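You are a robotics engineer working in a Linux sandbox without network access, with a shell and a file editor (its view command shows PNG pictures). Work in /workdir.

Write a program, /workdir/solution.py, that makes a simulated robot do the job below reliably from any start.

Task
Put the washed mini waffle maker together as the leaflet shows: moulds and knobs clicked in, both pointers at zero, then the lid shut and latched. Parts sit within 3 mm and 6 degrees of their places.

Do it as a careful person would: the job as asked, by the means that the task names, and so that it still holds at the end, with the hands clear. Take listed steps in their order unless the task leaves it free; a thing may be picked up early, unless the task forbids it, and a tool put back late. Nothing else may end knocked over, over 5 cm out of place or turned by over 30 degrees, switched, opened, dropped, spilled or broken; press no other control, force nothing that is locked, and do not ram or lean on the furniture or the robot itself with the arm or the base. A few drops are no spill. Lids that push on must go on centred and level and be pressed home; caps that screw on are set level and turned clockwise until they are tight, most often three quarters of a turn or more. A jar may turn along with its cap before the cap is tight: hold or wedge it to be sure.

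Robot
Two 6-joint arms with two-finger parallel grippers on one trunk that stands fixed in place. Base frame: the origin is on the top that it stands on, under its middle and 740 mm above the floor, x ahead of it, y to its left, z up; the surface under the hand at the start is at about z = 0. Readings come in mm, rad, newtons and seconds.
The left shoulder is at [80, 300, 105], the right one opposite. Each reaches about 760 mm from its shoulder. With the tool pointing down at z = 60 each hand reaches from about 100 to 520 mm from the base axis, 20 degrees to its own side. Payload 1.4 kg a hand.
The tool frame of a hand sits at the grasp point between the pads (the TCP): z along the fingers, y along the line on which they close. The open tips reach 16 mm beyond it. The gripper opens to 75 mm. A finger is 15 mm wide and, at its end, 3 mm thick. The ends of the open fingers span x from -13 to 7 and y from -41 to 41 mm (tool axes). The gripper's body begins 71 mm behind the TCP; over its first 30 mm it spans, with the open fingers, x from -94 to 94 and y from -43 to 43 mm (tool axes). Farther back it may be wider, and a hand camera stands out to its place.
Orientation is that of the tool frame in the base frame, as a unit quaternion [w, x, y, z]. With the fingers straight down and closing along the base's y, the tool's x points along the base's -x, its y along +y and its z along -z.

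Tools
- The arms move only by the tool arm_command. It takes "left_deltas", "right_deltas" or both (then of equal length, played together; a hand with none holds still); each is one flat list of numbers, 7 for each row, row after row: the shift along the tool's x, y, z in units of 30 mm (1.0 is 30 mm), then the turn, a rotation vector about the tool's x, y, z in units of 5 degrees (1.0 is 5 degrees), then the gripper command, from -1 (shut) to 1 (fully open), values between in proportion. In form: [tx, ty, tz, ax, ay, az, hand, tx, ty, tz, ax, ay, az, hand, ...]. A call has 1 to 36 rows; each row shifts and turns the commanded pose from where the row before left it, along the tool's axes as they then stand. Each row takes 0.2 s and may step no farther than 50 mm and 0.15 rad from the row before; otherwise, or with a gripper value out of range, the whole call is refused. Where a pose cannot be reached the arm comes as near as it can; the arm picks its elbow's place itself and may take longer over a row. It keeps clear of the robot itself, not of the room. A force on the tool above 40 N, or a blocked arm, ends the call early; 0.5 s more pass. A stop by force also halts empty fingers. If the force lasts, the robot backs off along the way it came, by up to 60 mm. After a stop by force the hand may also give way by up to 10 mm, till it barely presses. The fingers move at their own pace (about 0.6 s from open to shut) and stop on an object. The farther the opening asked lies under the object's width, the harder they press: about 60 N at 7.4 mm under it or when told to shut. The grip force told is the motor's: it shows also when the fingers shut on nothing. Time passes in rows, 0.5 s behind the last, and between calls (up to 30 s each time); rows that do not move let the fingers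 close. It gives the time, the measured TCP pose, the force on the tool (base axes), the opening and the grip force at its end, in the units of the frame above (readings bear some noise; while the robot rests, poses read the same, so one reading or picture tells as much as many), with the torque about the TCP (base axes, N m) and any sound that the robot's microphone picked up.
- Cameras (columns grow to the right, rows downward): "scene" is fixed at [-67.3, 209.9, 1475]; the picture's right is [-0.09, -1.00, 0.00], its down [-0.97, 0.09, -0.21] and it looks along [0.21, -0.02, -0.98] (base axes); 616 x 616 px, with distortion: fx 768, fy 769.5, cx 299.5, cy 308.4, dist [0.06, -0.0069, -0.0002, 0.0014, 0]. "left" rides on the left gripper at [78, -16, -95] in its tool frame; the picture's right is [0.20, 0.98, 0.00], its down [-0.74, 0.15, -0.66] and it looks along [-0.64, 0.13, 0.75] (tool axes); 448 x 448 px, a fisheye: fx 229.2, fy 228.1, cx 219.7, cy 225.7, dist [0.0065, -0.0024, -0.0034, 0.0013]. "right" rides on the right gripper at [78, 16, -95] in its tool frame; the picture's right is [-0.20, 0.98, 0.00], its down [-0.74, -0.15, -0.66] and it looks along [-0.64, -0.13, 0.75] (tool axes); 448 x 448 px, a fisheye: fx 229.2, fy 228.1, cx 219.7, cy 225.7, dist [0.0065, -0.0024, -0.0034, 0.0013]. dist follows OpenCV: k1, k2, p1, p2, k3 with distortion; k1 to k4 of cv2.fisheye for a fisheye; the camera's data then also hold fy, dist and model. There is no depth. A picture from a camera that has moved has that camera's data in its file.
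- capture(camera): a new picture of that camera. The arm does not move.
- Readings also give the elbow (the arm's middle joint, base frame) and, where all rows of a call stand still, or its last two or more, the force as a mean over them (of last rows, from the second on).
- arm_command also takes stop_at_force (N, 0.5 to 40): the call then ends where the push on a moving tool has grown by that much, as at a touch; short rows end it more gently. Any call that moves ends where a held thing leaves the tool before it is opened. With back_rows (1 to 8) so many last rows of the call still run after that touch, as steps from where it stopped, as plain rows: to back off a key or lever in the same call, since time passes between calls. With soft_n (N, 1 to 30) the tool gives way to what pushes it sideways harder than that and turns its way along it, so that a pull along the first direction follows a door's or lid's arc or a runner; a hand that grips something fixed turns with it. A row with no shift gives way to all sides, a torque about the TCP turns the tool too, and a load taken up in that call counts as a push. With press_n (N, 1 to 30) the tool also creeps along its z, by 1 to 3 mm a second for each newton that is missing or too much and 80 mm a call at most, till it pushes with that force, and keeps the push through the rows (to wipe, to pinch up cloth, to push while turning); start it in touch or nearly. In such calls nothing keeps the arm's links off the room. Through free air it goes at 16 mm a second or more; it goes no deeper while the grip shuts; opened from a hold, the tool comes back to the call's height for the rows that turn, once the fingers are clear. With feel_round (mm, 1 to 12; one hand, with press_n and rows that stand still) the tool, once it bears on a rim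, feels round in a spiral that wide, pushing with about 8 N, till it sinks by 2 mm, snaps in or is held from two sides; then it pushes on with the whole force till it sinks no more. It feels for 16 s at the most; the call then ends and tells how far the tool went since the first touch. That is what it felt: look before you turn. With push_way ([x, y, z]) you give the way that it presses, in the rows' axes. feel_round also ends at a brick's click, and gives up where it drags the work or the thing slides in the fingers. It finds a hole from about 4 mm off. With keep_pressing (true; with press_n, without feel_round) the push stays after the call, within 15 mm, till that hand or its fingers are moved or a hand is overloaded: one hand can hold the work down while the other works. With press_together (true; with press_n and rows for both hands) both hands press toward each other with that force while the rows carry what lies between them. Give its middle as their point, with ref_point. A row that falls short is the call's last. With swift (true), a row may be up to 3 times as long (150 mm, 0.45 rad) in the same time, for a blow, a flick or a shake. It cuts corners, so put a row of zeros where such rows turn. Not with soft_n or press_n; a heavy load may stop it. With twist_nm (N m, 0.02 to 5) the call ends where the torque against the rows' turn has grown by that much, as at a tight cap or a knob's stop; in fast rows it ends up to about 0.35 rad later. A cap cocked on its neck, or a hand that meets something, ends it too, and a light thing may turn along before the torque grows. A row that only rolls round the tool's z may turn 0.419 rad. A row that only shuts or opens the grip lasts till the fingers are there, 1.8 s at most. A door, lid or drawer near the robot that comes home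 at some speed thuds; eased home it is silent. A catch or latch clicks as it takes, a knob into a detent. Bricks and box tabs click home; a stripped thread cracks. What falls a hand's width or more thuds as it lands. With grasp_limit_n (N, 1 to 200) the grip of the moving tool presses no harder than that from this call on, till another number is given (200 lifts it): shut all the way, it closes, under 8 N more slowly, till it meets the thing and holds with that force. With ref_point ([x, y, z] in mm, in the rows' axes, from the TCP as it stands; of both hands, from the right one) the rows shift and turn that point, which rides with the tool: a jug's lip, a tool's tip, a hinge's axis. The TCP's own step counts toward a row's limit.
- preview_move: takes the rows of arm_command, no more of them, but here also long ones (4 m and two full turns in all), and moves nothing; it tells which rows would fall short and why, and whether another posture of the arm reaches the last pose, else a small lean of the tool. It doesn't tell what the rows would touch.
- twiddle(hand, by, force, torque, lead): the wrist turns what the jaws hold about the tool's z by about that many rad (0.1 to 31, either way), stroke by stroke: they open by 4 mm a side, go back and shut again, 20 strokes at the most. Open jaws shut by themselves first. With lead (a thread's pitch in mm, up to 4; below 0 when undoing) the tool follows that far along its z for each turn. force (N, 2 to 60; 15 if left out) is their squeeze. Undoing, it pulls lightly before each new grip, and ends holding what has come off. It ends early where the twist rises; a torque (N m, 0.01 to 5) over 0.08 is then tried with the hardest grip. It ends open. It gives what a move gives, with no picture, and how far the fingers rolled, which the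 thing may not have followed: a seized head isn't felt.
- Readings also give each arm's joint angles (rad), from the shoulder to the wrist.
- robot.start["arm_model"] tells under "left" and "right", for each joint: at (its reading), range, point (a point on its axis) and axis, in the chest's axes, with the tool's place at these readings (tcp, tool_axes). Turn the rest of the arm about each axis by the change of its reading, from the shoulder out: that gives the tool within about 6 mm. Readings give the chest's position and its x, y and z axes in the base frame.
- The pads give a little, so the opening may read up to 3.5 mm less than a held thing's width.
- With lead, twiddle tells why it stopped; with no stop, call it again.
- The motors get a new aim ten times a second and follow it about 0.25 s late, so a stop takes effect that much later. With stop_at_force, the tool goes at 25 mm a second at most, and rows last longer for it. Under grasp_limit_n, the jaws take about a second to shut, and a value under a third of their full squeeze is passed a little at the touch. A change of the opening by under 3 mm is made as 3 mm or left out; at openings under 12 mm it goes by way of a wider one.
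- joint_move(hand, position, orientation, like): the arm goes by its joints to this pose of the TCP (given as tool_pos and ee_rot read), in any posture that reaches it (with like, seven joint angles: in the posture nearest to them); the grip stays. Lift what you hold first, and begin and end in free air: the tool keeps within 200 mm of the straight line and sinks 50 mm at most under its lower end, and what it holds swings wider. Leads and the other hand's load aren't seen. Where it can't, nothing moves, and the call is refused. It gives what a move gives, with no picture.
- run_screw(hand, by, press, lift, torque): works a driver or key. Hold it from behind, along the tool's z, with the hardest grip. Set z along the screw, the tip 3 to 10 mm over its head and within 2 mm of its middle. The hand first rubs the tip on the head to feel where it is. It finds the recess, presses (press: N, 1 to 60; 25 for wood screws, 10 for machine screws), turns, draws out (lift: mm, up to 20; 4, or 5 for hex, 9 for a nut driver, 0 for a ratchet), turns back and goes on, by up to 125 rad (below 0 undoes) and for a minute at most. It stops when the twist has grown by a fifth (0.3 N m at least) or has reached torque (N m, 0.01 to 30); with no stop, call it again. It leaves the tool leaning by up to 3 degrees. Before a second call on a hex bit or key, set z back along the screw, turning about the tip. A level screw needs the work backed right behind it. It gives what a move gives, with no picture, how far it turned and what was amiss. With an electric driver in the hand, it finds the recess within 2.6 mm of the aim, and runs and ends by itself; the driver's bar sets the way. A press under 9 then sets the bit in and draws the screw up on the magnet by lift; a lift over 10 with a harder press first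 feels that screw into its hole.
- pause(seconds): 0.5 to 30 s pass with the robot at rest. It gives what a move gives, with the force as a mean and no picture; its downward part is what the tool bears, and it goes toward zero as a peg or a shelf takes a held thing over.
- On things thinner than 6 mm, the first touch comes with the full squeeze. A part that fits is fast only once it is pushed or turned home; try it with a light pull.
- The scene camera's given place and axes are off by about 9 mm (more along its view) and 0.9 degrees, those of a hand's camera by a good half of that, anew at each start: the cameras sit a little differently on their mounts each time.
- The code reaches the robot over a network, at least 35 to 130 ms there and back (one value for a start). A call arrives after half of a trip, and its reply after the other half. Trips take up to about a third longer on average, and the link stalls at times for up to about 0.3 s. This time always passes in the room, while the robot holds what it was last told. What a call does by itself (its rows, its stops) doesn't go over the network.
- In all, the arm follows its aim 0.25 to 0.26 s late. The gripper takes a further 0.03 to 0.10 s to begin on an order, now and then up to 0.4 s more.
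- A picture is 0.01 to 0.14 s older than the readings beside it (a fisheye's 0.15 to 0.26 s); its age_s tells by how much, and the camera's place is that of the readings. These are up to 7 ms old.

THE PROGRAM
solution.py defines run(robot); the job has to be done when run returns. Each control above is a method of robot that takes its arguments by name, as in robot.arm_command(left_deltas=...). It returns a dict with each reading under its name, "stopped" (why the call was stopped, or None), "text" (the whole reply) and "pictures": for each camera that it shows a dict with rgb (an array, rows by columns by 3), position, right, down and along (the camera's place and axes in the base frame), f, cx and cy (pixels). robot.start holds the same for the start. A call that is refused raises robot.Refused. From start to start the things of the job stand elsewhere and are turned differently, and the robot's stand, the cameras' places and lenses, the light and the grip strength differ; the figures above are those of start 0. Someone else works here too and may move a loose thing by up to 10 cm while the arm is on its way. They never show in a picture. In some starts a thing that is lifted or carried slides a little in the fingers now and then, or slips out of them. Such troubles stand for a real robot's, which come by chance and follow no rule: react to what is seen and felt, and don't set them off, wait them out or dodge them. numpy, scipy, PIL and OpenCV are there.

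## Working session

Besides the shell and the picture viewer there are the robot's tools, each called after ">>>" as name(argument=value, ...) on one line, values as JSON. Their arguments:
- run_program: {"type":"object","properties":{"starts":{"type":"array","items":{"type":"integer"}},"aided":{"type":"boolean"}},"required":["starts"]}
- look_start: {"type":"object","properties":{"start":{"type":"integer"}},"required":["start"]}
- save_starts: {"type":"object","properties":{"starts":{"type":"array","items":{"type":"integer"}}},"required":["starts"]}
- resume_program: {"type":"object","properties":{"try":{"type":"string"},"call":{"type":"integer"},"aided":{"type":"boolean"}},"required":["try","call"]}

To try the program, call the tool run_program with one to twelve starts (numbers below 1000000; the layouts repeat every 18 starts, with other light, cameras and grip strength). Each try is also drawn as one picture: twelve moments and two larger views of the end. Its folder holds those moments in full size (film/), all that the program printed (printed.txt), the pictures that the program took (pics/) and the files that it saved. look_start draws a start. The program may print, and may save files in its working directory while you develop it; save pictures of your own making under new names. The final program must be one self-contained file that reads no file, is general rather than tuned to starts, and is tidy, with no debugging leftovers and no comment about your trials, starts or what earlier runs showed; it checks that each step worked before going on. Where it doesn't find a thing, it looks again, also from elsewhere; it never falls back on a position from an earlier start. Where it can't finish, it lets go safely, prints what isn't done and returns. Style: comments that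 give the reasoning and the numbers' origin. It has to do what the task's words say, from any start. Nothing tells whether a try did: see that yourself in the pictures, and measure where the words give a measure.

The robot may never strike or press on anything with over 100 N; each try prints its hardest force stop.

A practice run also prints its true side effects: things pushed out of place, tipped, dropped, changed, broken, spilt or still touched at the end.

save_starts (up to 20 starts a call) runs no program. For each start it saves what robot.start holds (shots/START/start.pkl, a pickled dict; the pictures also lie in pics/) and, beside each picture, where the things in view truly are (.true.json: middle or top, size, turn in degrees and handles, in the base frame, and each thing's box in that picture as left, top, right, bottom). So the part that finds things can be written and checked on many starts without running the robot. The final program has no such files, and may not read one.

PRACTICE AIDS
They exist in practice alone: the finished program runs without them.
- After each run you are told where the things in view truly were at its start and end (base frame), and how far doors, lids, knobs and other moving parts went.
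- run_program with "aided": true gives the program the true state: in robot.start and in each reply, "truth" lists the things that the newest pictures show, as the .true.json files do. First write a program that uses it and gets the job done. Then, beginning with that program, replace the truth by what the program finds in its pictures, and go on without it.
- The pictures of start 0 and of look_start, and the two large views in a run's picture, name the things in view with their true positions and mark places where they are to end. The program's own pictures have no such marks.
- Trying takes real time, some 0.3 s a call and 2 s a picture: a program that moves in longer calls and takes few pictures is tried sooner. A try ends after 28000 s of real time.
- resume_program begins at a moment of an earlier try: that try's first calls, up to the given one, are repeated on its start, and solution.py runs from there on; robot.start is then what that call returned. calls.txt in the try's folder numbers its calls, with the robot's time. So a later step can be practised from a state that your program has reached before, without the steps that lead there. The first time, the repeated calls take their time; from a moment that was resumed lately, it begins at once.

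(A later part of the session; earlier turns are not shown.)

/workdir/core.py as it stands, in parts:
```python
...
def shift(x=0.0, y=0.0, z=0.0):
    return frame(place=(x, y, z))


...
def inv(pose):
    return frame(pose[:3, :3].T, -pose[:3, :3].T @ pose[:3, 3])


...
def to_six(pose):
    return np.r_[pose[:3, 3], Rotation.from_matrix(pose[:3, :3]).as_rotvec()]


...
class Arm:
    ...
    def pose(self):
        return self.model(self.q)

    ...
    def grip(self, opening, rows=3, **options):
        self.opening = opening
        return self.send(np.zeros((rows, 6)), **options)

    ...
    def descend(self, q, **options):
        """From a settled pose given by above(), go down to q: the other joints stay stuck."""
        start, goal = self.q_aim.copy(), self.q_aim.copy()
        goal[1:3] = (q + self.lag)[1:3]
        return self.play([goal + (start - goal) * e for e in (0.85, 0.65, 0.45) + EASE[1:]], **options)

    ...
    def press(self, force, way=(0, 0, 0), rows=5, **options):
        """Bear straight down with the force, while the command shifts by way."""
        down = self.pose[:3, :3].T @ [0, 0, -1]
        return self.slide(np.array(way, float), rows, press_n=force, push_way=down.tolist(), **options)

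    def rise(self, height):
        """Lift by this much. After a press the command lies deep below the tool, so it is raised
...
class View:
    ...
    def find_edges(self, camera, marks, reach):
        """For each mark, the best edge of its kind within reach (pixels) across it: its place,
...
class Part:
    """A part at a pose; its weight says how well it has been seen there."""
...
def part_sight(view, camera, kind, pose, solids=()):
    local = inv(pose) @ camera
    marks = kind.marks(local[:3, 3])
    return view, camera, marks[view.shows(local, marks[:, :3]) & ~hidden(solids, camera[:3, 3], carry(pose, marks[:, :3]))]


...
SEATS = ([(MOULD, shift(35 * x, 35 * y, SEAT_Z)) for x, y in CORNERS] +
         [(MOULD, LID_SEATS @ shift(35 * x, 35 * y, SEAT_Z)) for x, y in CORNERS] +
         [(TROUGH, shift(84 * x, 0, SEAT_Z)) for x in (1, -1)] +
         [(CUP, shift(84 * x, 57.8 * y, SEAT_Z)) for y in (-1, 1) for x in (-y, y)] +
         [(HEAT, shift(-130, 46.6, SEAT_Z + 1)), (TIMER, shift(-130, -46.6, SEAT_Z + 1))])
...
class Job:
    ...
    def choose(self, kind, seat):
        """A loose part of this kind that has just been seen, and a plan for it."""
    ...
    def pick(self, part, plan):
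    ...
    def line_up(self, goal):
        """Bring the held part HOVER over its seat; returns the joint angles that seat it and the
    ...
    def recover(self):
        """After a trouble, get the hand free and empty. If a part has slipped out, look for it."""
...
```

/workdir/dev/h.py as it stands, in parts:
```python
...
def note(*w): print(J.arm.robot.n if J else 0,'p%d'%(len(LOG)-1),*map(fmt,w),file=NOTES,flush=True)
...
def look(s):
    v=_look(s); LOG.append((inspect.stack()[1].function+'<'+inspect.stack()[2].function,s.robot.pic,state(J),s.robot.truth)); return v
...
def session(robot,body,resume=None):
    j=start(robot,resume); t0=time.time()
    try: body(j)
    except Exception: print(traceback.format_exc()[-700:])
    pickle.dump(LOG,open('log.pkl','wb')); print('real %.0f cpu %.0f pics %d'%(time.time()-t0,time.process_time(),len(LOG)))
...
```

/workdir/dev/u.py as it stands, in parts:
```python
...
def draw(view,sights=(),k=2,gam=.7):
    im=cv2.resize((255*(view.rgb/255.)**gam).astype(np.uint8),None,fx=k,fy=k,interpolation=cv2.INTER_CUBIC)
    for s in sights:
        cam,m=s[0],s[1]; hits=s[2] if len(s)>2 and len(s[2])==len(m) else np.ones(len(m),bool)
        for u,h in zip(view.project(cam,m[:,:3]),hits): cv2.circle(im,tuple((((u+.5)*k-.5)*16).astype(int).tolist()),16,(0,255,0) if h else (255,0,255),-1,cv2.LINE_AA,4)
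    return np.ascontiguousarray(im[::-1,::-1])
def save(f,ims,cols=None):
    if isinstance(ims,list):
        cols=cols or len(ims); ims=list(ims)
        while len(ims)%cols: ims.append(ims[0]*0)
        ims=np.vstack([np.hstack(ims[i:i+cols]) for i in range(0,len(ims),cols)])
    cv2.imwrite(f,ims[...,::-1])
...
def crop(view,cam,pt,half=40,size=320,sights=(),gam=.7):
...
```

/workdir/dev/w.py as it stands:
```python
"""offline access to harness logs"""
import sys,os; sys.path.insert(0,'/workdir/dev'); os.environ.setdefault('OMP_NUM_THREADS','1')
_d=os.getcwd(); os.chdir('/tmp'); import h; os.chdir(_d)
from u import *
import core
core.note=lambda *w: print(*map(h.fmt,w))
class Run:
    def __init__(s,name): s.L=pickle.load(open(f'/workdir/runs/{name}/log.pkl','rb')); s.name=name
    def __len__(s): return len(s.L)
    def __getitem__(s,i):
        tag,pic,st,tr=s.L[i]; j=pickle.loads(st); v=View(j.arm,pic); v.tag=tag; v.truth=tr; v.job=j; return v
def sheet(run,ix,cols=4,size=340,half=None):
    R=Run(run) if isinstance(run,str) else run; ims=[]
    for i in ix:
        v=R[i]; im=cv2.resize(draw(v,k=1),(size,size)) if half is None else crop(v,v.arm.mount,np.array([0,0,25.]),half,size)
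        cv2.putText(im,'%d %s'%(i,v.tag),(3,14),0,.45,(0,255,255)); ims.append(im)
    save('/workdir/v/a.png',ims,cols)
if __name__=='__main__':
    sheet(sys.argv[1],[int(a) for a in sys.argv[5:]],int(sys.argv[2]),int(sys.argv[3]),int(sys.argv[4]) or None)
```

```bash
cd /workdir; grep -v "  press\|  down\|  gripped" runs/033_start36/notes.txt | cut -c1-170 | awk '/TROUBLE|drag|STATE|left|LOST|STOP|SOUND|from/ || NR>1000' | head -70; tail -42 runs/033_start36/notes.txt | cut -c1-150
```

```text
31 p14 STATE x t 74.90
68 p18 mould [35. 35.] from [406. 182.] cost 7.31 pitch 5.00
77 p21 TROUBLE the arm does not reach (421, 570, 63)
121 p25 mould [35. 35.] from [405.5 159.2] cost 20.86 pitch 28.00
146 p30 STATE mould t 313.10
149 p31 mould [ 35. -35.] from [227.6  27.6] cost 5.83 pitch 5.00
162 p35 TROUBLE the arm does not reach (448, 487, 66)
178 p36 mould [ 35. -35.] from [241.3  18.9] cost 7.89 pitch 5.00
218 p42 STATE mould t 448.70
220 p43 mould [-35.  35.] from [368.6  85.3] cost 22.30 pitch 28.00
305 p56 STATE mould t 595.70
308 p57 mould [-35. -35.] from [327.    6.9] cost 3.26 pitch 5.00
332 p61 STATE mould t 650.90
334 p62 mould [  35.5 -148.3] from [405.4  -1.8] cost 2.49 pitch 5.00
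356 p66 STATE mould t 698.40
358 p67 mould [  35.5 -218.3] from [119.3 109.7] cost 2.41 pitch 0.00
380 p71 STATE mould t 744.50
382 p72 mould [ -34.5 -148.3] from [521.   81.4] cost 10.88 pitch 20.00
406 p76 STATE mould t 797.60
408 p77 mould [ -34.5 -218.3] from [508.4   4.3] cost 7.28 pitch 20.00
457 p86 STATE mould t 889.30
459 p87 drip trough [84.  0.] from [249.  323.1] cost 20.29 pitch 15.00
481 p91 STATE drip trough t 939.90
483 p92 drag drip trough [141.6 268.6] [ 56.5 -70.    0. ]
495 p93   left 90.00 16.63 [-1.4  2.4  5.8]
496 p93   left 41.92 6.00 [-3.8  3.2 -0.3]
497 p93   left 20.25 1.95 [-6.1  5.9  3.7]
498 p93   left 3.52 1.99 [-6.5  6.4  1.9]
508 p96 drag drip trough [151.5 252.1] [ 57.6 -30.2   0. ]
520 p97   left 65.00 14.23 [-0.9  2.  16.4]
521 p97   left 15.07 6.27 [-3.9  3.2 -0.6]
522 p97   left 1.00 0.74 [-5.   4.5 -0.4]
429 p80   press 20 [ 6.3 -0.1  0.2  0.2 -1.7  0. ] 0
430 p80   press 25 [ 6.5 -0.  -0.4  0.1 -1.9  0. ] 0
431 p80   press 30 [ 6.4  0.  -4.4  0.1 -2.2  0. ] 0
438 p81   held 0.62 25 [ 2.   0.2  0.5 -0.2 -0.7  0.2]
438 p81   maker 0.73 262 [-0.3  0.  -0.4  0.  -0.1  0.1] [0.3 0.4 0.2]
440 p82   held 0.58 26 [-3.9 -1.9 -6.  -0.8 -6.1 -0.4]
440 p82   maker 0.70 260 [ 0.4  0.  -0.4 -0.1 -0.1 -0.1] [0.3 0.3 0.2]
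443 p83   held 0.55 23 [ 5.1  1.5  4.8  0.8  3.9 -0.1]
443 p83   maker 0.74 275 [-0.7 -0.3 -0.3 -0.  -0.1  0. ] [0.3 0.3 0.2]
445 p84   held 0.64 27 [-0.1  0.4  0.2 -0.5 -0.2  0.1]
445 p84   maker 0.70 260 [ 0.6  0.  -0.7 -0.1 -0.  -0.1] [0.3 0.3 0.2]
446 p84   down [-0.3  0.2  1.3 -0.6 -0.2 -0.1]
447 p84   press 12 [ 0.2  0.1 -0.2 -0.5 -0.   0. ] 0
448 p84   press 20 [ 0.1  0.  -2.2 -0.5 -0.3  0. ] 1
455 p85   maker 0.69 294 [-0.1 -0.2 -0.5 -0.1 -0.2 -0. ] [0.3 0.2 0.2]
455 p85   sits mould 0.40 23 [ 0.4 -2.1] -0.86
457 p86   maker 0.75 339 [-1.3  0.3 -0.4 -0.  -0.2  0.1] [0.3 0.2 0.2]
457 p86   sits mould 0.52 31 [ 0.2 -1.3] 0.62
457 p86 STATE mould t 889.30
459 p87 drip trough [84.  0.] from [249.  323.1] cost 20.29 pitch 15.00
461 p88   refit 0.86 31 [-0.3  2.   0.2 -0.   0.  -1.2]
464 p88   gripped 21.30 [0.6 0.1 0.  0.2 0.1 0.2]
467 p89   held 0.85 11 [ 0.3 -1.5 -0.1 -1.1  0.3  0.1]
467 p89   maker 0.80 225 [-0.6  1.3  0.3  0.2 -0.1  0. ] [0.3 0.2 0.2]
469 p90   held 0.92 12 [ 0.1 -0.9  0.5 -0.6  0.3 -0. ]
469 p90   maker 0.80 207 [ 0.1  0.2 -0.   0.2 -0.1 -0. ] [0.3 0.2 0.2]
475 p90   down [ 0.3 -0.7  1.1  0.4 -0.   0.3]
476 p90   press 6 [ 0.9  0.3 -0.8  0.5  0.1  0.3] 0
481 p91   maker 0.75 208 [ 0.2  0.3  1.   0.2 -0.2  0.2] [0.2 0.2 0.2]
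481 p91   sits drip trough 0.69 25 [0.1 0.4] 0.46
481 p91 STATE drip trough t 939.90
483 p92 drag drip trough [141.6 268.6] [ 56.5 -70.    0. ]
489 p93   refit 0.92 33 [ 0.3  0.5 -0.6  0.   0.1 -0.8]
495 p93   left 90.00 16.63 [-1.4  2.4  5.8]
496 p93   left 41.92 6.00 [-3.8  3.2 -0.3]
497 p93   left 20.25 1.95 [-6.1  5.9  3.7]
498 p93   left 3.52 1.99 [-6.5  6.4  1.9]
508 p96 drag drip trough [151.5 252.1] [ 57.6 -30.2   0. ]
514 p97   refit 0.80 28 [ 0.8  0.6 -0.2 -0.   0.1  0.2]
520 p97   left 65.00 14.23 [-0.9  2.  16.4]
521 p97   left 15.07 6.27 [-3.9  3.2 -0.6]
522 p97   left 1.00 0.74 [-5.   4.5 -0.4]
```

```bash
cd /workdir; sed -n 1,135p runs/033_start36/notes.txt | cut -c1-130 | sed 's/  */ /g'
```

```text
29 p13 calibrated 5 0.88
29 p13 maker [396.4 515.5] -2.10 wall 622.00
31 p14 (drip 141.00 268.00 0.70) (moul 119.00 111.00 1.20) (corn 477.00 78.00 0.20) (moul 226.00 30.00 2.00) (moul 326.00 10.00 2.
31 p14 STATE x t 74.90
33 p15 maker 1.00 33 [-1.2 -1.2 -1.2 -0.5 -0.1 0. ] [2.4 3.2 0.8]
37 p15 pinch 42.10 [-0.4 -0.6 -1. 0.1 0.3 -0. ]
38 p15 pull 4.28 [ 0.5 -1.2 -0.6] [-2.9 5.1 1. ]
39 p15 pull 8.88 [ 0.2 -2.1 -0.9] [-3.9 7.5 0.9]
40 p15 pull 8.22 [ 0.3 -2.8 -1.2] [-4. 7.4 0.2]
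41 p15 pull 7.64 [ 0.4 -3.4 -1.1] [-3.2 8.8 2.2]
42 p15 pull 11.65 [-0.8 -4.8 -1.5] [-5.7 10.8 0.9]
43 p15 pull 10.77 [-1. -5.8 -1.8] [-5.6 11.6 0.3]
44 p15 pull 10.10 [-1.4 -6.5 -1.7] [-5.7 13.5 0.4]
45 p15 pull 13.55 [-2.5 -8.6 -2. ] [-5.7 15.6 0.1]
46 p15 pull 10.37 [ -2.1 -11.8 -2.2] [-5.9 15.2 -1. ]
47 p15 pull 9.23 [ -2.7 -13.1 -1.9] [-6.8 15.2 -0.9]
48 p15 pull 10.70 [ -1.7 -16.8 -2.2] [-5.7 15.1 0. ]
49 p15 pull 10.60 [ -1.7 -16.9 -2.1] [-4.8 14.6 -0.2]
50 p15 pull 10.58 [ -1.6 -16.9 -2.1] [-5.3 15.2 1.1]
51 p15 pull 10.56 [ -3.7 -22.9 -2.4] [-6.1 13.9 -0.3]
52 p15 pull 9.67 [ -2.5 -23.5 -2.3] [-8.7 14.9 -0.9]
53 p15 pull 8.81 [ -1.8 -24.3 -2.6] [-8.2 13.3 -1.1]
54 p15 pull 11.71 [ -1.5 -26.7 -2.4] [-7.4 14.8 -1.1]
55 p15 pull 10.94 [ -1.7 -27.5 -2.2] [-6.4 15.8 -0.9]
56 p15 pull 10.54 [ -1.6 -27.9 -2.2] [-5.7 14.7 -0.2]
64 p16 maker 0.80 68 [-0.1 7.2 -1.2 -0.8 0.1 -0.4] [2. 2.1 0.6]
68 p18 mould [35. 35.] from [406. 182.] cost 7.31 pitch 5.00
70 p19 refit 0.80 41 [-3.9 -3.4 0.9 0. -0. -0.3]
72 p20 refit 0.81 42 [-0.4 0.3 0.4 -0. -0.1 -0. ]
75 p20 gripped 53.00 [ 0.4 -0.9 -0.6 -0.3 0.2 0.2]
77 p21 held 0.41 20 [ 9.5 1.9 -3.7 0.8 -6.8 2. ]
77 p21 maker 0.07 7 [-0.3 0.4 -1.5 0. 0.1 0.6] [0.5 0.6 1. ]
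77 p21 TROUBLE the arm does not reach (421, 570, 63)
92 p22 maker 1.00 24 [ 0. -0.5 -0.7 -0. 0. 0.1] [6. 3. 1.]
97 p23 pinch 42.10 [-0.1 -0.5 -0.4 -0.2 -0.1 -0.1]
98 p23 pull 6.13 [0.4 0. 1.2] [9.7 1.3 1.9]
99 p23 pull 5.66 [-0. -0.2 1. ] [9.2 2. 1.9]
100 p23 pull 5.40 [-0.1 -0.6 0.6] [10.5 2.4 1.6]
101 p23 pull 6.47 [-4.3 -3.1 0.1] [8.6 1.2 1.2]
102 p23 pull 4.19 [-6.6 -4.1 0. ] [9.7 1.3 0.3]
103 p23 pull 4.94 [-11.3 -6.4 0.3] [12.5 0.1 0.8]
104 p23 pull 6.01 [-15.7 -8.3 0.4] [10.7 0.2 -0.5]
105 p23 pull 3.99 [-18.5 -9.5 0.1] [12.3 -1.2 -0.2]
106 p23 pull 4.90 [-22.6 -11. 0.3] [12.6 -1.5 0.8]
107 p23 pull 5.60 [-26.9 -12. 0.3] [12.2 -2.4 1.6]
108 p23 pull 3.47 [-29.4 -12.2 0.5] [11.6 -1.2 0.1]
109 p23 pull 5.49 [-32.2 -12.9 0.4] [11.8 -1. 0.9]
110 p23 pull 3.17 [-34.6 -12.8 0.5] [10.2 -1.7 -0.5]
111 p23 pull 2.76 [-40.4 -14.5 0.1] [11.1 -0.4 1.4]
119 p24 maker 1.00 33 [-1.1 -3.8 -1.1 -0.3 -0.1 0.5] [2.5 2.3 0.9]
121 p25 mould [35. 35.] from [405.5 159.2] cost 20.86 pitch 28.00
123 p26 refit 0.72 41 [-0.2 -1.3 0.5 -0. 0. 0.2]
126 p26 gripped 52.80 [-0.7 0.3 -0.5 0.2 0.2 0.3]
128 p27 held 0.62 24 [-0.1 1. 0.6 0.1 -1.2 -0.1]
128 p27 maker 0.90 145 [ 1.4 2.3 0.3 0.4 -0.2 0.2] [0.1 0.2 0.1]
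130 p28 held 0.60 24 [ 3.5 -0.1 -1.7 0.7 -0.8 1.1]
130 p28 maker 0.76 118 [-0.1 0. 0.2 0.4 -0.2 -0. ] [0.1 0.2 0.1]
134 p28 down [ 0.3 -0.7 2.5 -0.1 -0.2 -0. ]
135 p28 press 12 [ 4.3 -0.8 -2. 0. -1.3 0.2] 0
136 p28 press 20 [ 5. -0.2 -4.3 -0.2 -2.3 -0.1] 1
144 p29 maker 0.86 144 [-0.4 0.8 0.5 0.3 -0.3 0. ] [0.1 0.2 0.1]
144 p29 sits mould 0.44 25 [-0.5 0.2] -0.86
146 p30 maker 0.86 133 [ 0.2 -0.9 -0. 0.4 0. -0. ] [0.1 0.2 0.2]
146 p30 sits mould 0.51 30 [-0.8 1.8] 1.02
146 p30 STATE mould t 313.10
149 p31 mould [ 35. -35.] from [227.6 27.6] cost 5.83 pitch 5.00
151 p32 refit 0.78 47 [ 1.1 -0. 1.1 -0. -0. -0.1]
154 p32 gripped 53.00 [-0.6 -0.5 1.6 0. -0.1 0.1]
156 p33 held 0.58 26 [ 0.2 -0.6 -1.1 1.2 -0.9 1.3]
156 p33 maker 0.91 170 [ 1.4 -1. -0.7 0.1 -0.2 -0. ] [0.2 0.1 0.2]
158 p34 held 0.50 24 [-4. -1.2 -4.4 -2.2 -2.1 -1.3]
158 p34 maker 0.87 168 [-0.4 -0.2 0.3 0.1 -0.2 -0.1] [0.2 0.1 0.2]
162 p35 held 0.46 25 [-8.1 -0.4 -0.4 -0.2 -5.5 0.1]
162 p35 maker 0.83 156 [-0.2 0.2 0.6 0.1 -0.3 -0.1] [0.1 0.1 0.2]
162 p35 TROUBLE the arm does not reach (448, 487, 66)
178 p36 mould [ 35. -35.] from [241.3 18.9] cost 7.89 pitch 5.00
180 p37 refit 0.83 50 [ 1. 0.7 1.3 -0. -0. 0.1]
183 p37 gripped 53.00 [-0.6 0. 0.2 0. 0. -0. ]
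185 p38 held 0.63 27 [ 0.1 0.1 -0.6 -0.2 -0.5 -0.1]
185 p38 maker 0.89 170 [ 0.4 -0.2 -0. 0. -0.2 0.1] [0.2 0.1 0.2]
187 p39 held 0.53 23 [-3.7 -0.3 3.7 -1.7 2.4 -1.1]
187 p39 maker 0.88 159 [-0. -0.1 0.4 0. -0.2 -0. ] [0.1 0.1 0.2]
191 p39 down [-2.1 -0.2 3.1 0.3 0.2 0.2]
192 p39 press 12 [-1.9 0.5 1.2 0.3 0.2 0.2] 0
193 p39 press 20 [-1.5 0.7 0.3 0.7 -0.5 0.2] 0
194 p39 press 25 [-1.6 1.2 -1.1 1. -1.2 0.2] 0
195 p39 press 30 [-2.1 1.4 -3.3 1.1 -1.5 0.2] 0
203 p40 held 0.53 23 [ 4.4 0.4 -3.9 0.7 0.2 1. ]
203 p40 maker 0.92 168 [ 0.4 0.5 0.4 0.1 -0.2 -0.1] [0.2 0.1 0.2]
205 p41 held 0.59 26 [ 0.1 0.1 0.2 0.5 -0.2 0.1]
205 p41 maker 0.87 150 [-0.4 -0. 0.5 0.2 -0.1 0. ] [0.2 0.1 0.2]
209 p41 down [-0.4 -0.2 1.2 0.1 -0.1 0.2]
210 p41 press 12 [ 3.3 0.7 -2.9 0.3 -0.9 0.2] 0
211 p41 press 20 [ 2.8 0.7 -5. 0.5 -1.1 0.3] 1
218 p42 maker 0.85 184 [ 0.5 -0. 0.6 0. -0.3 -0. ] [0.1 0.1 0.2]
218 p42 sits mould 0.60 36 [-0. -1.2] 0.18
218 p42 STATE mould t 448.70
220 p43 mould [-35. 35.] from [368.6 85.3] cost 22.30 pitch 28.00
222 p44 refit 0.67 38 [0.7 0.2 0.7 0. 0.1 0.3]
225 p44 gripped 52.80 [-0.5 -0.1 1.7 -0.2 -0.3 -0.1]
228 p45 held 0.65 26 [-0.6 -0.1 0.2 1. -1.2 1.5]
228 p45 maker 0.81 180 [-1.1 1.5 -0.4 0.3 -0.2 0.2] [0.1 0.2 0.1]
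230 p46 held 0.56 22 [-3. 0. 1.1 1.4 1.3 2.2]
230 p46 maker 0.77 169 [ 0. -0. -0.4 0.3 -0.1 -0.1] [0.1 0.1 0.1]
234 p46 down [ 1.5 -0.8 5.8 -0.4 -0.3 0.3]
235 p46 press 12 [ 8.8 -7.1 4.5 -1.2 -2. 0.5] 0
236 p46 press 20 [ 9.3 -6.9 2.9 -1.6 -2.7 0.5] 0
237 p46 press 25 [10.8 -6.2 1.9 -1.6 -3.8 0.7] 0
238 p46 press 30 [11.7 -6.4 -3. -1.6 -4.6 0.4] 0
246 p47 held 0.68 26 [-3.3 0.3 2.6 0.1 3.1 -2.3]
246 p47 maker 0.78 178 [-0. 0.3 -0. 0.4 -0.1 0.1] [0.1 0.2 0.1]
248 p48 held 0.58 22 [-0.4 0.2 0.1 -0.2 0.1 0.1]
248 p48 maker 0.75 158 [ 0.3 -0.3 -0.2 0.3 -0.1 -0.1] [0.1 0.1 0.1]
250 p48 down [ 1. -0.1 5.7 -0.3 -0.7 0.1]
251 p48 press 12 [ 6. -3.1 4.3 -0.5 -1.9 0.4] 0
252 p48 press 20 [ 7.6 -2.2 3. -0.4 -2.9 0.6] 0
253 p48 press 25 [ 8.4 -2. 1.8 -0.3 -3.9 0.3] 0
254 p48 press 30 [ 8.4 -1.5 -2.8 -0. -4.6 -0. ] 0
262 p49 held 0.62 23 [ 0.4 -0.4 0. -0.2 2. 0.2]
262 p49 maker 0.78 173 [ 0.1 0.2 -0. 0.3 -0.1 0.1] [0.1 0.2 0.1]
264 p50 held 0.62 24 [ 5. 0.5 -1.8 0. -0.3 -0.7]
264 p50 maker 0.72 153 [ 0. -0.2 -0.2 0.3 -0.2 -0.1] [0.1 0.2 0.1]
266 p51 held 0.61 23 [-4. 0. 1.4 -0. 0.7 -0.5]
266 p51 maker 0.69 148 [ 0.1 -0. -0.3 0.2 -0.1 0. ] [0.1 0.2 0.1]
272 p51 down [ 0.8 -1.5 5. -0.3 -0.7 0.1]
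273 p51 press 12 [ 3.6 -3. 3.3 -0.4 -1.4 0.3] 0
274 p51 press 20 [ 6.1 -1.5 2. 0.1 -2.8 0.3] 0
275 p51 press 25 [ 6.8 -1.5 0.7 0.4 -3.8 -0.2] 0
276 p51 press 30 [ 7.6 -1. -3.8 0.8 -4.6 -0.5] 0
284 p52 held 0.69 27 [ 0.9 -0.4 -0.1 -0. 2.1 -0.3]
284 p52 maker 0.76 168 [-0.1 -0.1 0.2 0.3 -0.2 -0. ] [0.1 0.2 0.1]
286 p53 held 0.64 25 [ 6.3 1.2 -2. -0.9 -0.4 -0.6]
286 p53 maker 0.73 152 [-0.3 0.1 -0.1 0.3 -0.1 0. ] [0.1 0.2 0.1]
289 p54 held 0.72 29 [ 0.7 -1.5 -0.2 0.1 -0.1 0.2]
289 p54 maker 0.71 152 [-0.1 0. -0.3 0.2 -0.1 0. ] [0.1 0.2 0.1]
```

```bash
cd /workdir/dev; python w.py 033_start36 5 260 90 19 20 21 26 27 28 29 30 33 34 35 79 80 81 82 83 84 85 93 97
```

```text
(no output)
```

View /workdir/v/a.png

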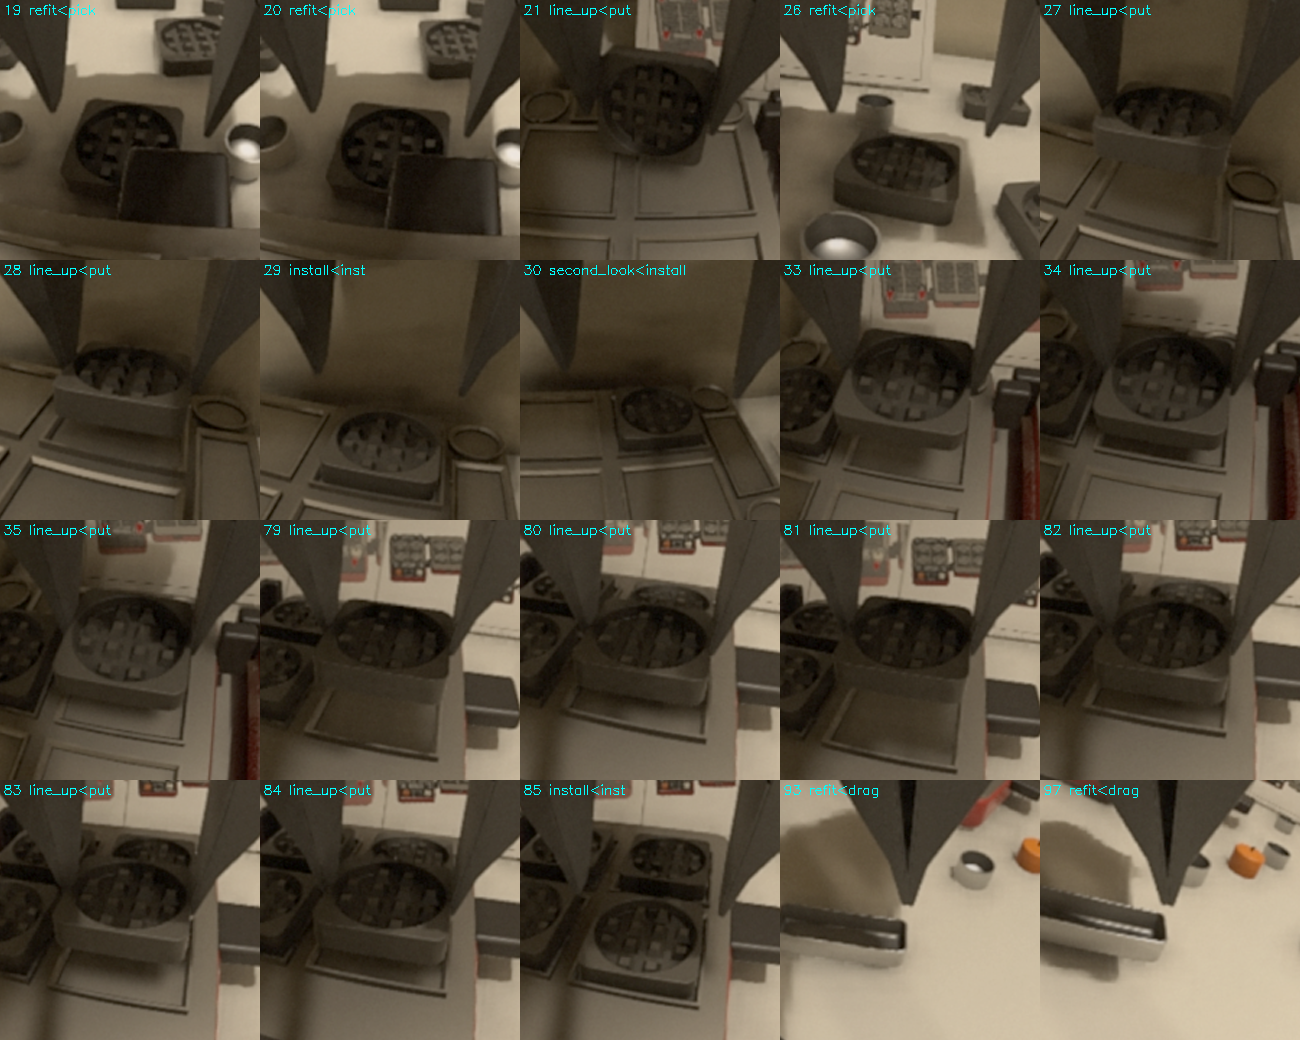

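```bash
cd /workdir; f(){ grep -n "" runs/033_start$1/notes.txt | sed 's/  */ /g' | cut -d: -f2- | cut -c1-125; }; for s in 42 43 51; do echo == $s; f $s | grep -B2 -A1 "TROUBLE\|LOST\|drag" | grep -v "^--" | head -64; done
```

```text
== 42
61 p21 refit 0.77 46 [ 0. 0.4 0.2 0. -0. -0.2]
64 p21 gripped 0.00 [-0.7 0.4 0.5 0.3 0.1 0.1]
64 p21 TROUBLE the fingers closed to 0.0 mm on the mould
75 p24 mould [ 35. -35.] from [359.3 157.3] cost 2.64 pitch 5.00
80 p25 gripped 53.00 [-0.9 0.1 -0.1 0.3 0.1 0. ]
81 p25 STOP stopped in row 8 (left hand): the held thing left the tool; the commanded pose is now the measured one
81 p25 TROUBLE the left arm was stopped: stopped in row 8 (left hand): the held thing left the tool; the commanded pose is no
84 p25 LOST at [394. 213. 76.2] [ 7.6 -289.6 76.2]
90 p28 mould [ 35. -35.] from [359.6 144.7] cost 4.37 pitch 5.00
227 p57 sits mould 0.65 39 [-0.5 -0.2] 0.53
227 p57 STATE mould t 485.40
230 p58 drag mould [578.3 65.9] [-88.8 14.6 0. ]
233 p59 refit 0.88 56 [-4.5 1.1 0.1 -0. -0. -0. ]
369 p94 refit 0.56 20 [ 1.4 1.6 0.5 -0.1 0. -1.6]
372 p94 gripped 0.00 [-0.5 -0.9 1.5 -0.2 0.4 0.1]
372 p94 TROUBLE the fingers closed to 0.0 mm on the drip trough
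== 43
186 p44 sits mould 0.55 32 [-0.4 0.1] 0.06
186 p44 STATE mould t 389.60
188 p45 drag mould [482.6 -93.7] [-65.9 61.3 0. ]
191 p46 refit 0.66 33 [-4.9 1.4 -2.6 0.1 -0. -0.5]
233 p51 sits mould 0.57 34 [-0.1 -0.4] 0.35
233 p51 STATE mould t 490.30
235 p52 drag mould [568. -31.9] [-109.3 35.8 0. ]
238 p53 refit 0.33 24 [ 1. 2. -0.7 -0. -0. -0.3]
238 p53 TROUBLE the mould is not seen under the hand
244 p54 drag mould [568. -31.9] [-109.3 35.8 0. ]
246 p55 refit 0.73 53 [-2.9 0.6 -1.1 0. -0. -1. ]
313 p65 gripped 67.70 [-1.2 0.5 0.7 0.2 -0.3 0.2]
314 p65 STOP stopped in row 8 (left hand): the held thing left the tool; the commanded pose is now the measured one
314 p65 TROUBLE the left arm was stopped: stopped in row 8 (left hand): the held thing left the tool; the commanded pose is n
317 p65 LOST at [308.4 160.1 83.8] [ -92.9 -234.3 83.8]
327 p70 drip trough [84. 0.] from [250.3 230.1] cost 11.38 pitch 10.00
509 p128 corner cup [84. 57.8] from [156.9 214. ] cost 41.05 pitch 5.00
511 p129 refit 0.29 7 [ 2.6 1.1 0.5 0. -0. -0. ]
511 p129 TROUBLE the corner cup is not seen under the hand
519 p131 corner cup [84. 57.8] from [157.2 213.5] cost 31.54 pitch 5.00
551 p137 held 1.00 14 [-1.6 -0.7 1.1 -0.9 -4.9 -0. ]
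551 p137 maker 0.76 189 [ 0.2 -0.2 -0. -0. -0.4 0. ] [0.2 0.2 0.3]
551 p137 TROUBLE the arm does not reach (442, 474, 58)
564 p138 corner cup [84. 57.8] from [158.3 212.3] cost 37.97 pitch 0.00
566 p139 refit 0.42 10 [ 0.9 -0.5 1.3 0. -0. -0. ]
566 p139 TROUBLE the corner cup is not seen under the hand
574 p141 corner cup [84. 57.8] from [158.6 211.7] cost 30.94 pitch 5.00
708 p168 maker 0.57 102 [-2.7 4.4 -0.6 0.4 -0.1 0.2] [0.7 1.5 0.6]
712 p168 pinch 47.00 [ 2. 0.5 -1.9 -0.1 -0.5 -0.2]
712 p168 TROUBLE the fingers closed to 47.0 mm on the maker, not to 42
719 p169 knobs 0.92 67 61 [ 0.2 -3.8 0.4 0. 0. -0.1]
721 p170 maker 0.57 101 [-0.8 0.5 -0.3 0.1 -0. -0.2] [0.7 1.5 0.5]
724 p170 pinch 47.00 [ 1.6 -0.3 -0.6 0.2 -0.3 -0.2]
724 p170 TROUBLE the fingers closed to 47.0 mm on the maker, not to 42
731 p171 knobs 0.89 65 82 [ 1. -1.6 0.1 0. -0. 0. ]
734 p172 maker 0.56 102 [-0.7 1.7 0.1 0.4 -0. 0.1] [0.7 1.5 0.5]
737 p172 pinch 47.00 [ 2.4 0.5 -0.3 -0.1 -0.5 -0.2]
737 p172 TROUBLE the fingers closed to 47.0 mm on the maker, not to 42
744 p173 knobs 0.92 67 65 [ 0.7 -3.3 0.3 0. -0. -0.3]
747 p174 maker 0.54 97 [ 0. -0.2 -0.8 -0.1 -0.2 -0.3] [0.8 1.6 0.5]
751 p174 pinch 46.60 [ 1. -0.1 0.2 0.1 -0.3 -0.5]
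751 p174 TROUBLE the fingers closed to 46.6 mm on the maker, not to 42
758 p175 knobs 0.92 67 62 [-0.3 -0.5 0.3 0. -0. 0.2]
760 p176 maker 0.57 110 [-0.3 1.3 -0.7 0.1 0.1 -0.1] [0.7 1.5 0.5]
764 p176 pinch 47.00 [ 1.2 0. -0.4 -0.3 -0.5 -0.2]
764 p176 TROUBLE the fingers closed to 47.0 mm on the maker, not to 42
771 p177 knobs 0.92 67 58 [ 1.6 -2.3 0.3 0. 0. -0.1]
773 p178 maker 0.60 114 [-1. 2.4 -0.6 0.4 -0. 0.2] [0.7 1.4 0.5]
777 p178 pinch 47.00 [ 1.5 1.1 -1.5 -0.1 -0.5 -0.1]
777 p178 TROUBLE the fingers closed to 47.0 mm on the maker, not to 42
784 p179 knobs 0.92 67 58 [ 1. -2.6 0.1 0. -0. -0.3]
787 p180 maker 0.59 109 [-0.1 1.4 -0.7 0.3 -0.2 0. ] [0.8 1.5 0.5]
791 p180 pinch 46.80 [ 0.5 1.3 -2.7 0. -0.3 -0.4]
791 p180 TROUBLE the fingers closed to 46.8 mm on the maker, not to 42
== 51
103 p24 gripped 53.10 [-3.5 0.6 -1.1 0.6 0.4 0.2]
104 p24 STOP stopped in row 10 (left hand): the held thing left the tool; the commanded pose is now the measured one
104 p24 TROUBLE the left arm was stopped: stopped in row 10 (left hand): the held thing left the tool; the commanded pose is 
107 p24 LOST at [421.6 178.6 75. ] [ 30.8 -315. 75. ]
113 p27 mould [ 35. -35.] from [442.5 86.1] cost 2.82 pitch 5.00
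283 p59 sits mould 0.64 38 [-0.1 0. ] 0.80
283 p59 STATE mould t 552.80
285 p60 drag mould [414.1 195.5] [-38.9 -9.4 0. ]
288 p61 refit 0.71 24 [-3.8 -1.7 0.3 0. -0. -0.1]
336 p70 held 0.66 25 [-0.1 -0.1 3. -0.4 -5.7 -0.5]
336 p70 maker 0.83 282 [ 0. 0.4 -0.3 0. 0.4 -0.1] [0.2 0.1 0.1]
341 p70 TROUBLE the mould does not come to rest over its seat
368 p71 mould [ -34.5 -148.3] from [361.5 173.5] cost 2.01 pitch 5.00
388 p75 sits mould 0.58 35 [-0.2 -0.6] 0.06
388 p75 STATE mould t 758.30
390 p76 drag mould [632.4 0.1] [-146.1 76.6 0. ]
394 p77 refit 0.78 31 [-0.9 2.4 1.1 -0. -0. 0. ]
546 p118 drip trough [-84. 0.] from [416.1 417.7] cost 31.87 pitch 20.00
548 p119 refit 0.31 11 [-1.4 4. -0.9 0. -0. 3.3]
548 p119 TROUBLE the drip trough is not seen under the hand
556 p122 drag drip trough [328.9 510.2] [-51.2 -40. 0. ]
558 p123 refit 0.50 18 [-4.6 -0.7 0.3 0. -0. -0. ]
```

```bash
cd /workdir; f(){ sed 's/  */ /g' runs/033_start$1/notes.txt | cut -c1-$2; }; f 42 600 | sed -n 3p; f 42 125 | grep "from\|drag" | tail -4;  f 42 125 | tail -6; echo; f 51 700 | sed -n 3p; f 51 125 | grep "from\|drag" | tail -5; f 51 125 | tail -8; echo; f 43 125 | grep -A12 "^509\|^519" | head -40; cd dev; cat > t45.py <<'E'
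from w import *
ims=[]
for run,ix in (('033_start42',(21,26,27,94)),('033_start43',(66,67,129,137)),('033_start51',(25,26,119,123))):
    R=Run(run)
    for i in ix:
        v=R[i]; im=cv2.resize(draw(v,k=1),(330,330)); cv2.putText(im,'%s %d %s'%(run[-2:],i,v.tag),(3,14),0,.45,(0,255,255)); ims.append(im)
save('/workdir/v/a.png',ims,4)
E
python t45.py
```

```text
31 p14 (drip 131.00 318.00 0.50) (corn -104.00 468.00 0.10) (moul 119.00 127.00 1.40) (moul 315.00 14.00 2.70) (moul 406.00 9.00 2.50) (moul 252.00 98.00 2.10) (moul 369.00 91.00 3.00) (heat 216.00 193.00 2.90) (time 265.00 157.00 3.40) (corn 149.00 210.00 3.70) (corn 148.00 161.00 0.20) (moul 397.00 169.00 3.20) (drip 172.00 437.00 1.90) (corn 211.00 330.00 5.50) (corn 243.00 250.00 5.40) (corn 471.00 199.00 3.40) (moul 487.00 102.00 2.70) (moul 578.00 66.00 1.20)
230 p58 drag mould [578.3 65.9] [-88.8 14.6 0. ]
245 p60 mould [ -34.5 -218.3] from [487.8 75.8] cost 6.26 pitch 10.00
322 p77 drip trough [84. 0.] from [174.4 439.2] cost 11.15 pitch 10.00
365 p92 drip trough [-84. 0.] from [353.2 441.1] cost 16.47 pitch 10.00
343 p81 STATE drip trough t 717.40
365 p92 drip trough [-84. 0.] from [353.2 441.1] cost 16.47 pitch 10.00
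367 p93 refit 0.64 23 [ 3.7 7.1 0. -0.1 0. 1.1]
369 p94 refit 0.56 20 [ 1.4 1.6 0.5 -0.1 0. -1.6]
372 p94 gripped 0.00 [-0.5 -0.9 1.5 -0.2 0.4 0.1]
372 p94 TROUBLE the fingers closed to 0.0 mm on the drip trough

31 p14 (moul 172.00 130.00 1.50) (heat 171.00 248.00 2.10) (moul 331.00 39.00 2.60) (moul 231.00 4.00 2.40) (moul 426.00 -0.00 2.40) (moul 437.00 88.00 2.00) (time 268.00 144.00 1.70) (corn 339.00 122.00 2.80) (corn 194.00 171.00 0.20) (moul 414.00 195.00 3.40) (drip 179.00 454.00 1.30) (drip 276.00 246.00 2.60) (corn 191.00 385.00 4.40) (corn 175.00 309.00 4.60) (corn 490.00 159.00 2.60) (moul 526.00 77.00 2.50) (moul 632.00 0.00 0.80)
390 p76 drag mould [632.4 0.1] [-146.1 76.6 0. ]
412 p78 mould [ -34.5 -218.3] from [483.1 78.7] cost 3.10 pitch 10.00
488 p96 drip trough [84. 0.] from [182.8 452.4] cost 17.51 pitch 20.00
546 p118 drip trough [-84. 0.] from [416.1 417.7] cost 31.87 pitch 20.00
556 p122 drag drip trough [328.9 510.2] [-51.2 -40. 0. ]
546 p118 drip trough [-84. 0.] from [416.1 417.7] cost 31.87 pitch 20.00
548 p119 refit 0.31 11 [-1.4 4. -0.9 0. -0. 3.3]
548 p119 TROUBLE the drip trough is not seen under the hand
556 p122 drag drip trough [328.9 510.2] [-51.2 -40. 0. ]
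558 p123 refit 0.50 18 [-4.6 -0.7 0.3 0. -0. -0. ]
560 p123 left 65.00 5.97 [-6.3 -3. -1.8]
561 p123 left 28.80 -15.37 [6.5 5.1 3.6]
562 p123 left -14.90 -20.28 [4.1 3.3 1.2]

509 p128 corner cup [84. 57.8] from [156.9 214. ] cost 41.05 pitch 5.00
511 p129 refit 0.29 7 [ 2.6 1.1 0.5 0. -0. -0. ]
511 p129 TROUBLE the corner cup is not seen under the hand
519 p131 corner cup [84. 57.8] from [157.2 213.5] cost 31.54 pitch 5.00
521 p132 refit 0.54 13 [ 0.1 -0.8 0.8 0. -0. -0. ]
525 p132 gripped 24.80 [ 0.6 0.8 1.2 0. -0.4 0.2]
528 p133 held 1.00 14 [-1. 0.8 0.3 -0.2 -0.4 -0. ]
528 p133 maker 0.74 188 [ 0. 0.4 0.1 -0.1 -0.5 0.3] [0.2 0.2 0.3]
531 p134 held 1.00 14 [-0.1 0. 0.2 -0.1 -0.1 -0. ]
531 p134 maker 0.71 171 [-0.7 0.3 -0.1 0. -0.4 0.1] [0.2 0.2 0.3]
533 p134 down [-1.1 -0.1 4.2 0.4 -0. 0.3]
534 p134 press 6 [-0.9 2.2 3.4 1.2 0.5 -0.1] 0
539 p135 held 0.93 14 [ 0.4 0.1 0.4 -0.3 -0.4 -0. ]
539 p135 maker 0.76 194 [ 0.2 -0.3 0.3 -0.1 -0.4 -0. ] [0.2 0.2 0.3]
541 p136 held 0.93 14 [-0.1 -0. 0.3 -0.2 -0.3 -0. ]
541 p136 maker 0.71 163 [-0.3 0.3 0.2 0.1 -0.3 -0.1] [0.2 0.2 0.3]
```

View /workdir/v/a.png

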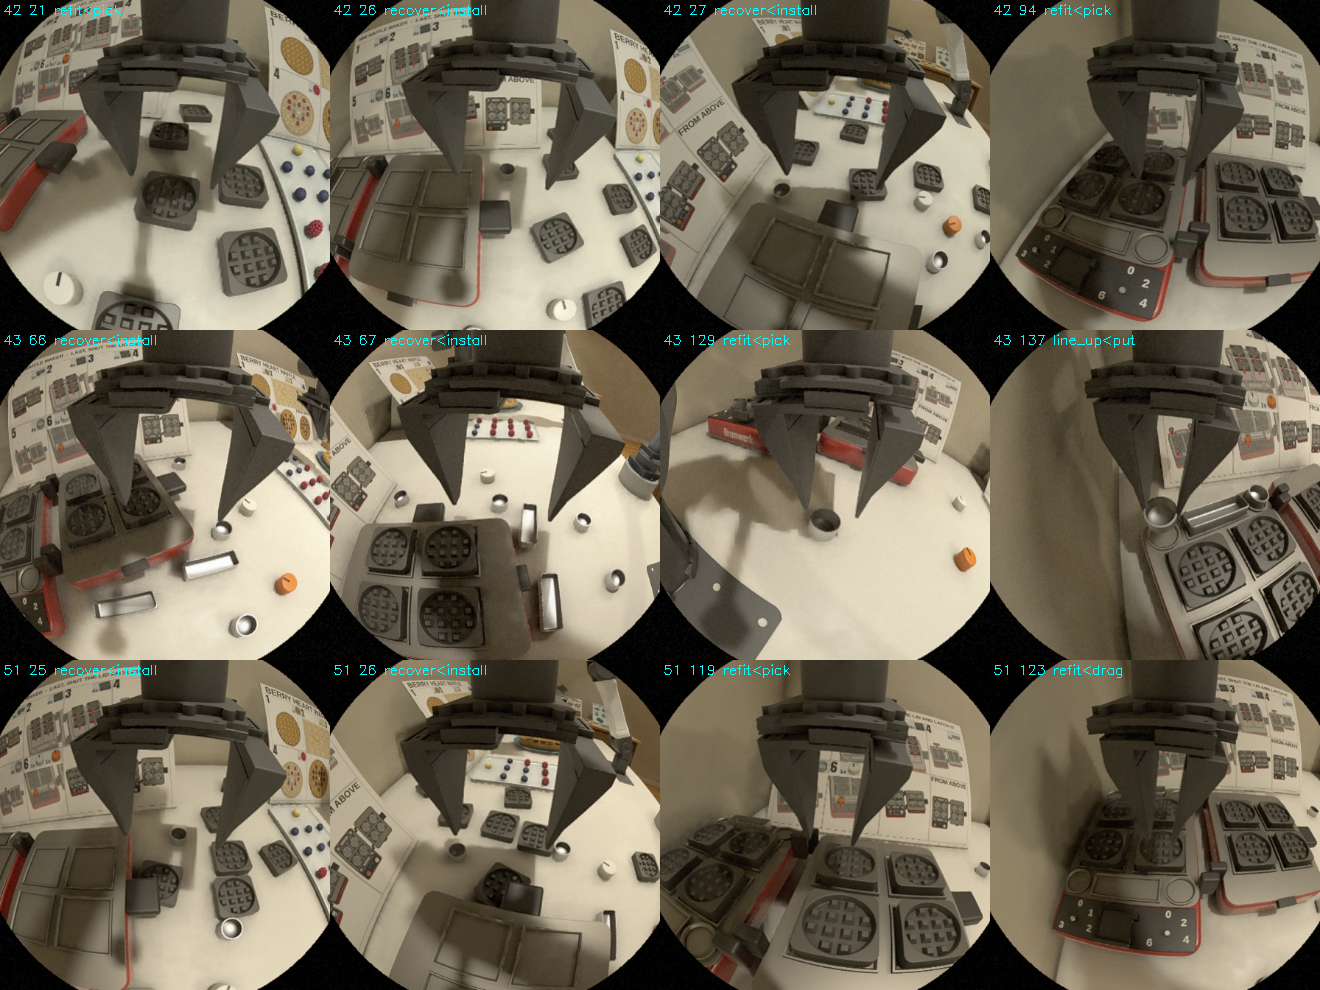

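```bash
cd /workdir/dev; cat > t46.py <<'E'
from w import *
ims=[]
for run,i in (('033_start36',27),('033_start36',33),('033_start36',45),('033_start36',79),('033_start51',65),('033_start42',30)):
    R=Run(run)
    while not R.L[i][0].startswith('line_up'): i+=1
    v=R[i]; h=v.job.held; arm=v.job.arm; cam=inv(h.pose)@arm.mount
    _,_,m=part_sight(v,arm.mount,h.kind,h.pose)
    f,a,c=v.find_edges(cam,m,2.5); hits=c>0.02
    v.rgb=np.clip(v.rgb*(110/np.percentile(v.gray[170:260,170:270],60)),0,255).astype(np.uint8)
    ims.append(crop(v,cam,np.array([0,0,10.]),75,440,[(cam,m,hits)],gam=1)); print(i,cam[:3,3],len(m))
save('/workdir/v/a.png',ims,3)
E
python t46.py
```

```text
27 [-130.7   -16.35   75.56] 40
33 [-94.36 -16.58 120.81] 43
45 [-131.19  -15.35   76.9 ] 40
79 [-120.34  -17.02   93.3 ] 41
65 [-89.44 -15.59 115.21] 44
30 [-88.5  -14.55 116.49] 43
```

View /workdir/v/a.png

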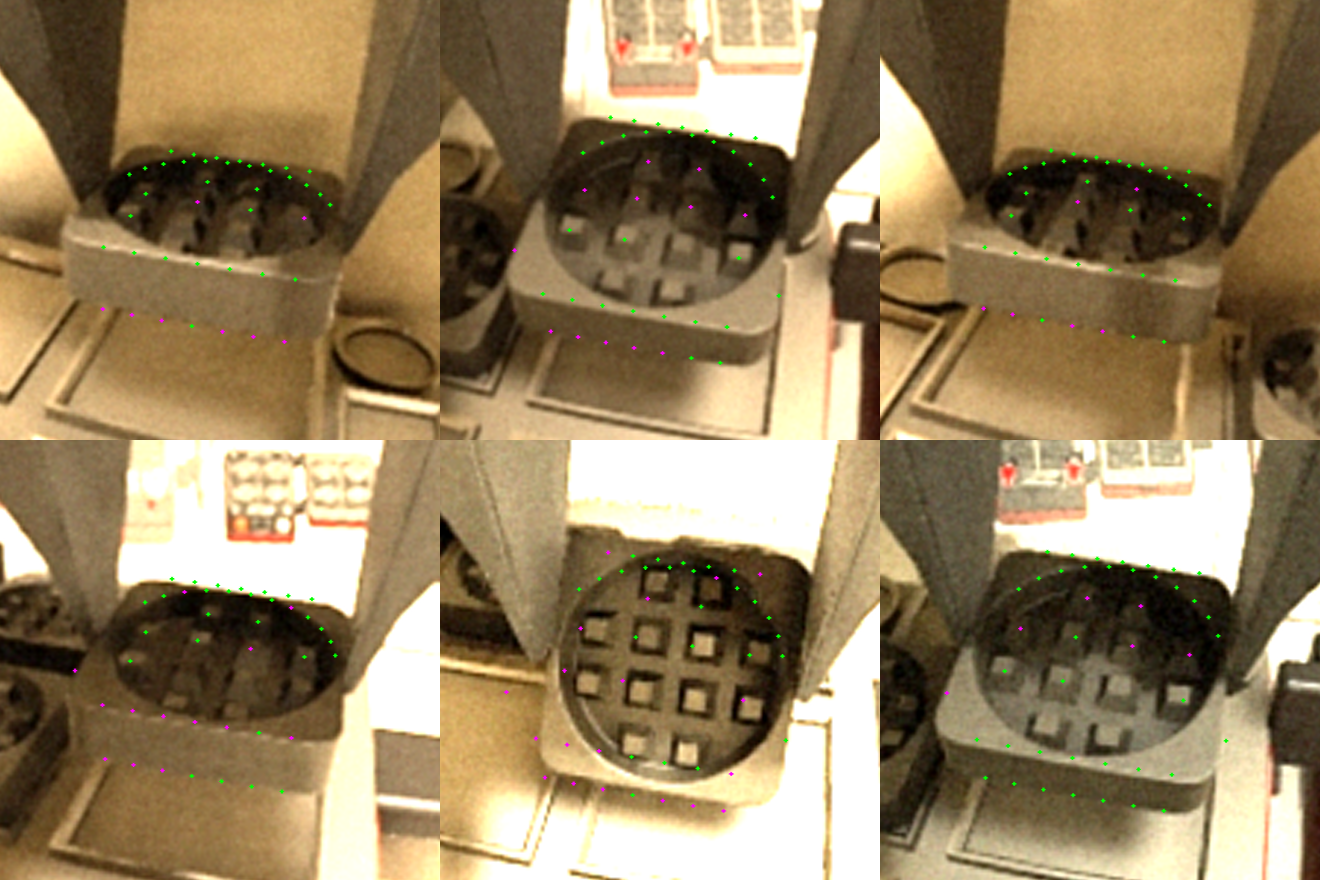

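```bash
cd /workdir; ls runs/033_start42/*.pkl | head -30 | tr '\n' ' '; cat > solution.py <<'E'
import sys; sys.path.insert(0,'/workdir/dev')
from h import *
def body(j):
    arm,room=j.arm,j.room
    for n,off in ((3,(3,-2)),(1,(-3.5,1)),(9,(2.5,2)),(11,(-2,3)),(10,(3,0))):
        kind,seat=SEATS[n]
        try:
            part,plan=j.choose(kind,seat); j.pick(part,plan); goal=shift(*off)@plan.goal
            q,maker=j.line_up(goal); arm.descend(q)
            def offset(): return to_six(inv(maker@seat)@arm.pose@j.held.pose@inv(plan.goal)@seat)*[1,1,1,57,57,57]
            note('EXP',kind.name,'pitch',np.degrees(np.arccos(-plan.grip[2,2])),off,offset())
            arm.press(3); note('EXP touch',offset(),arm.force); t=arm.reply['t']
            r=arm.press(10,rows=3,feel_round=5); note('EXP feel',offset(),arm.force,r['t']-t,arm.snaps,[l for l in r['text'].split('\n') if not l.startswith(('left','right','chest','t:'))])
            if kind.clicks:
                for f in (20,28): arm.press(f); note('EXP press',offset(),arm.snaps)
            arm.press(3); arm.grip(plan.width+8); j.held=None; arm.rise(25); arm.look(); room.seated.append(Part(kind,plan.goal))
        except Trouble as t:
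            note('EXP trouble',t); j.recover()
def run(robot): session(robot,body,('033_start42',31))
E
```

```text
runs/033_start42/log.pkl runs/033_start42/s110.pkl runs/033_start42/s132.pkl runs/033_start42/s154.pkl runs/033_start42/s179.pkl runs/033_start42/s205.pkl runs/033_start42/s227.pkl runs/033_start42/s31.pkl runs/033_start42/s310.pkl runs/033_start42/s343.pkl runs/033_start42/s57.pkl 
```

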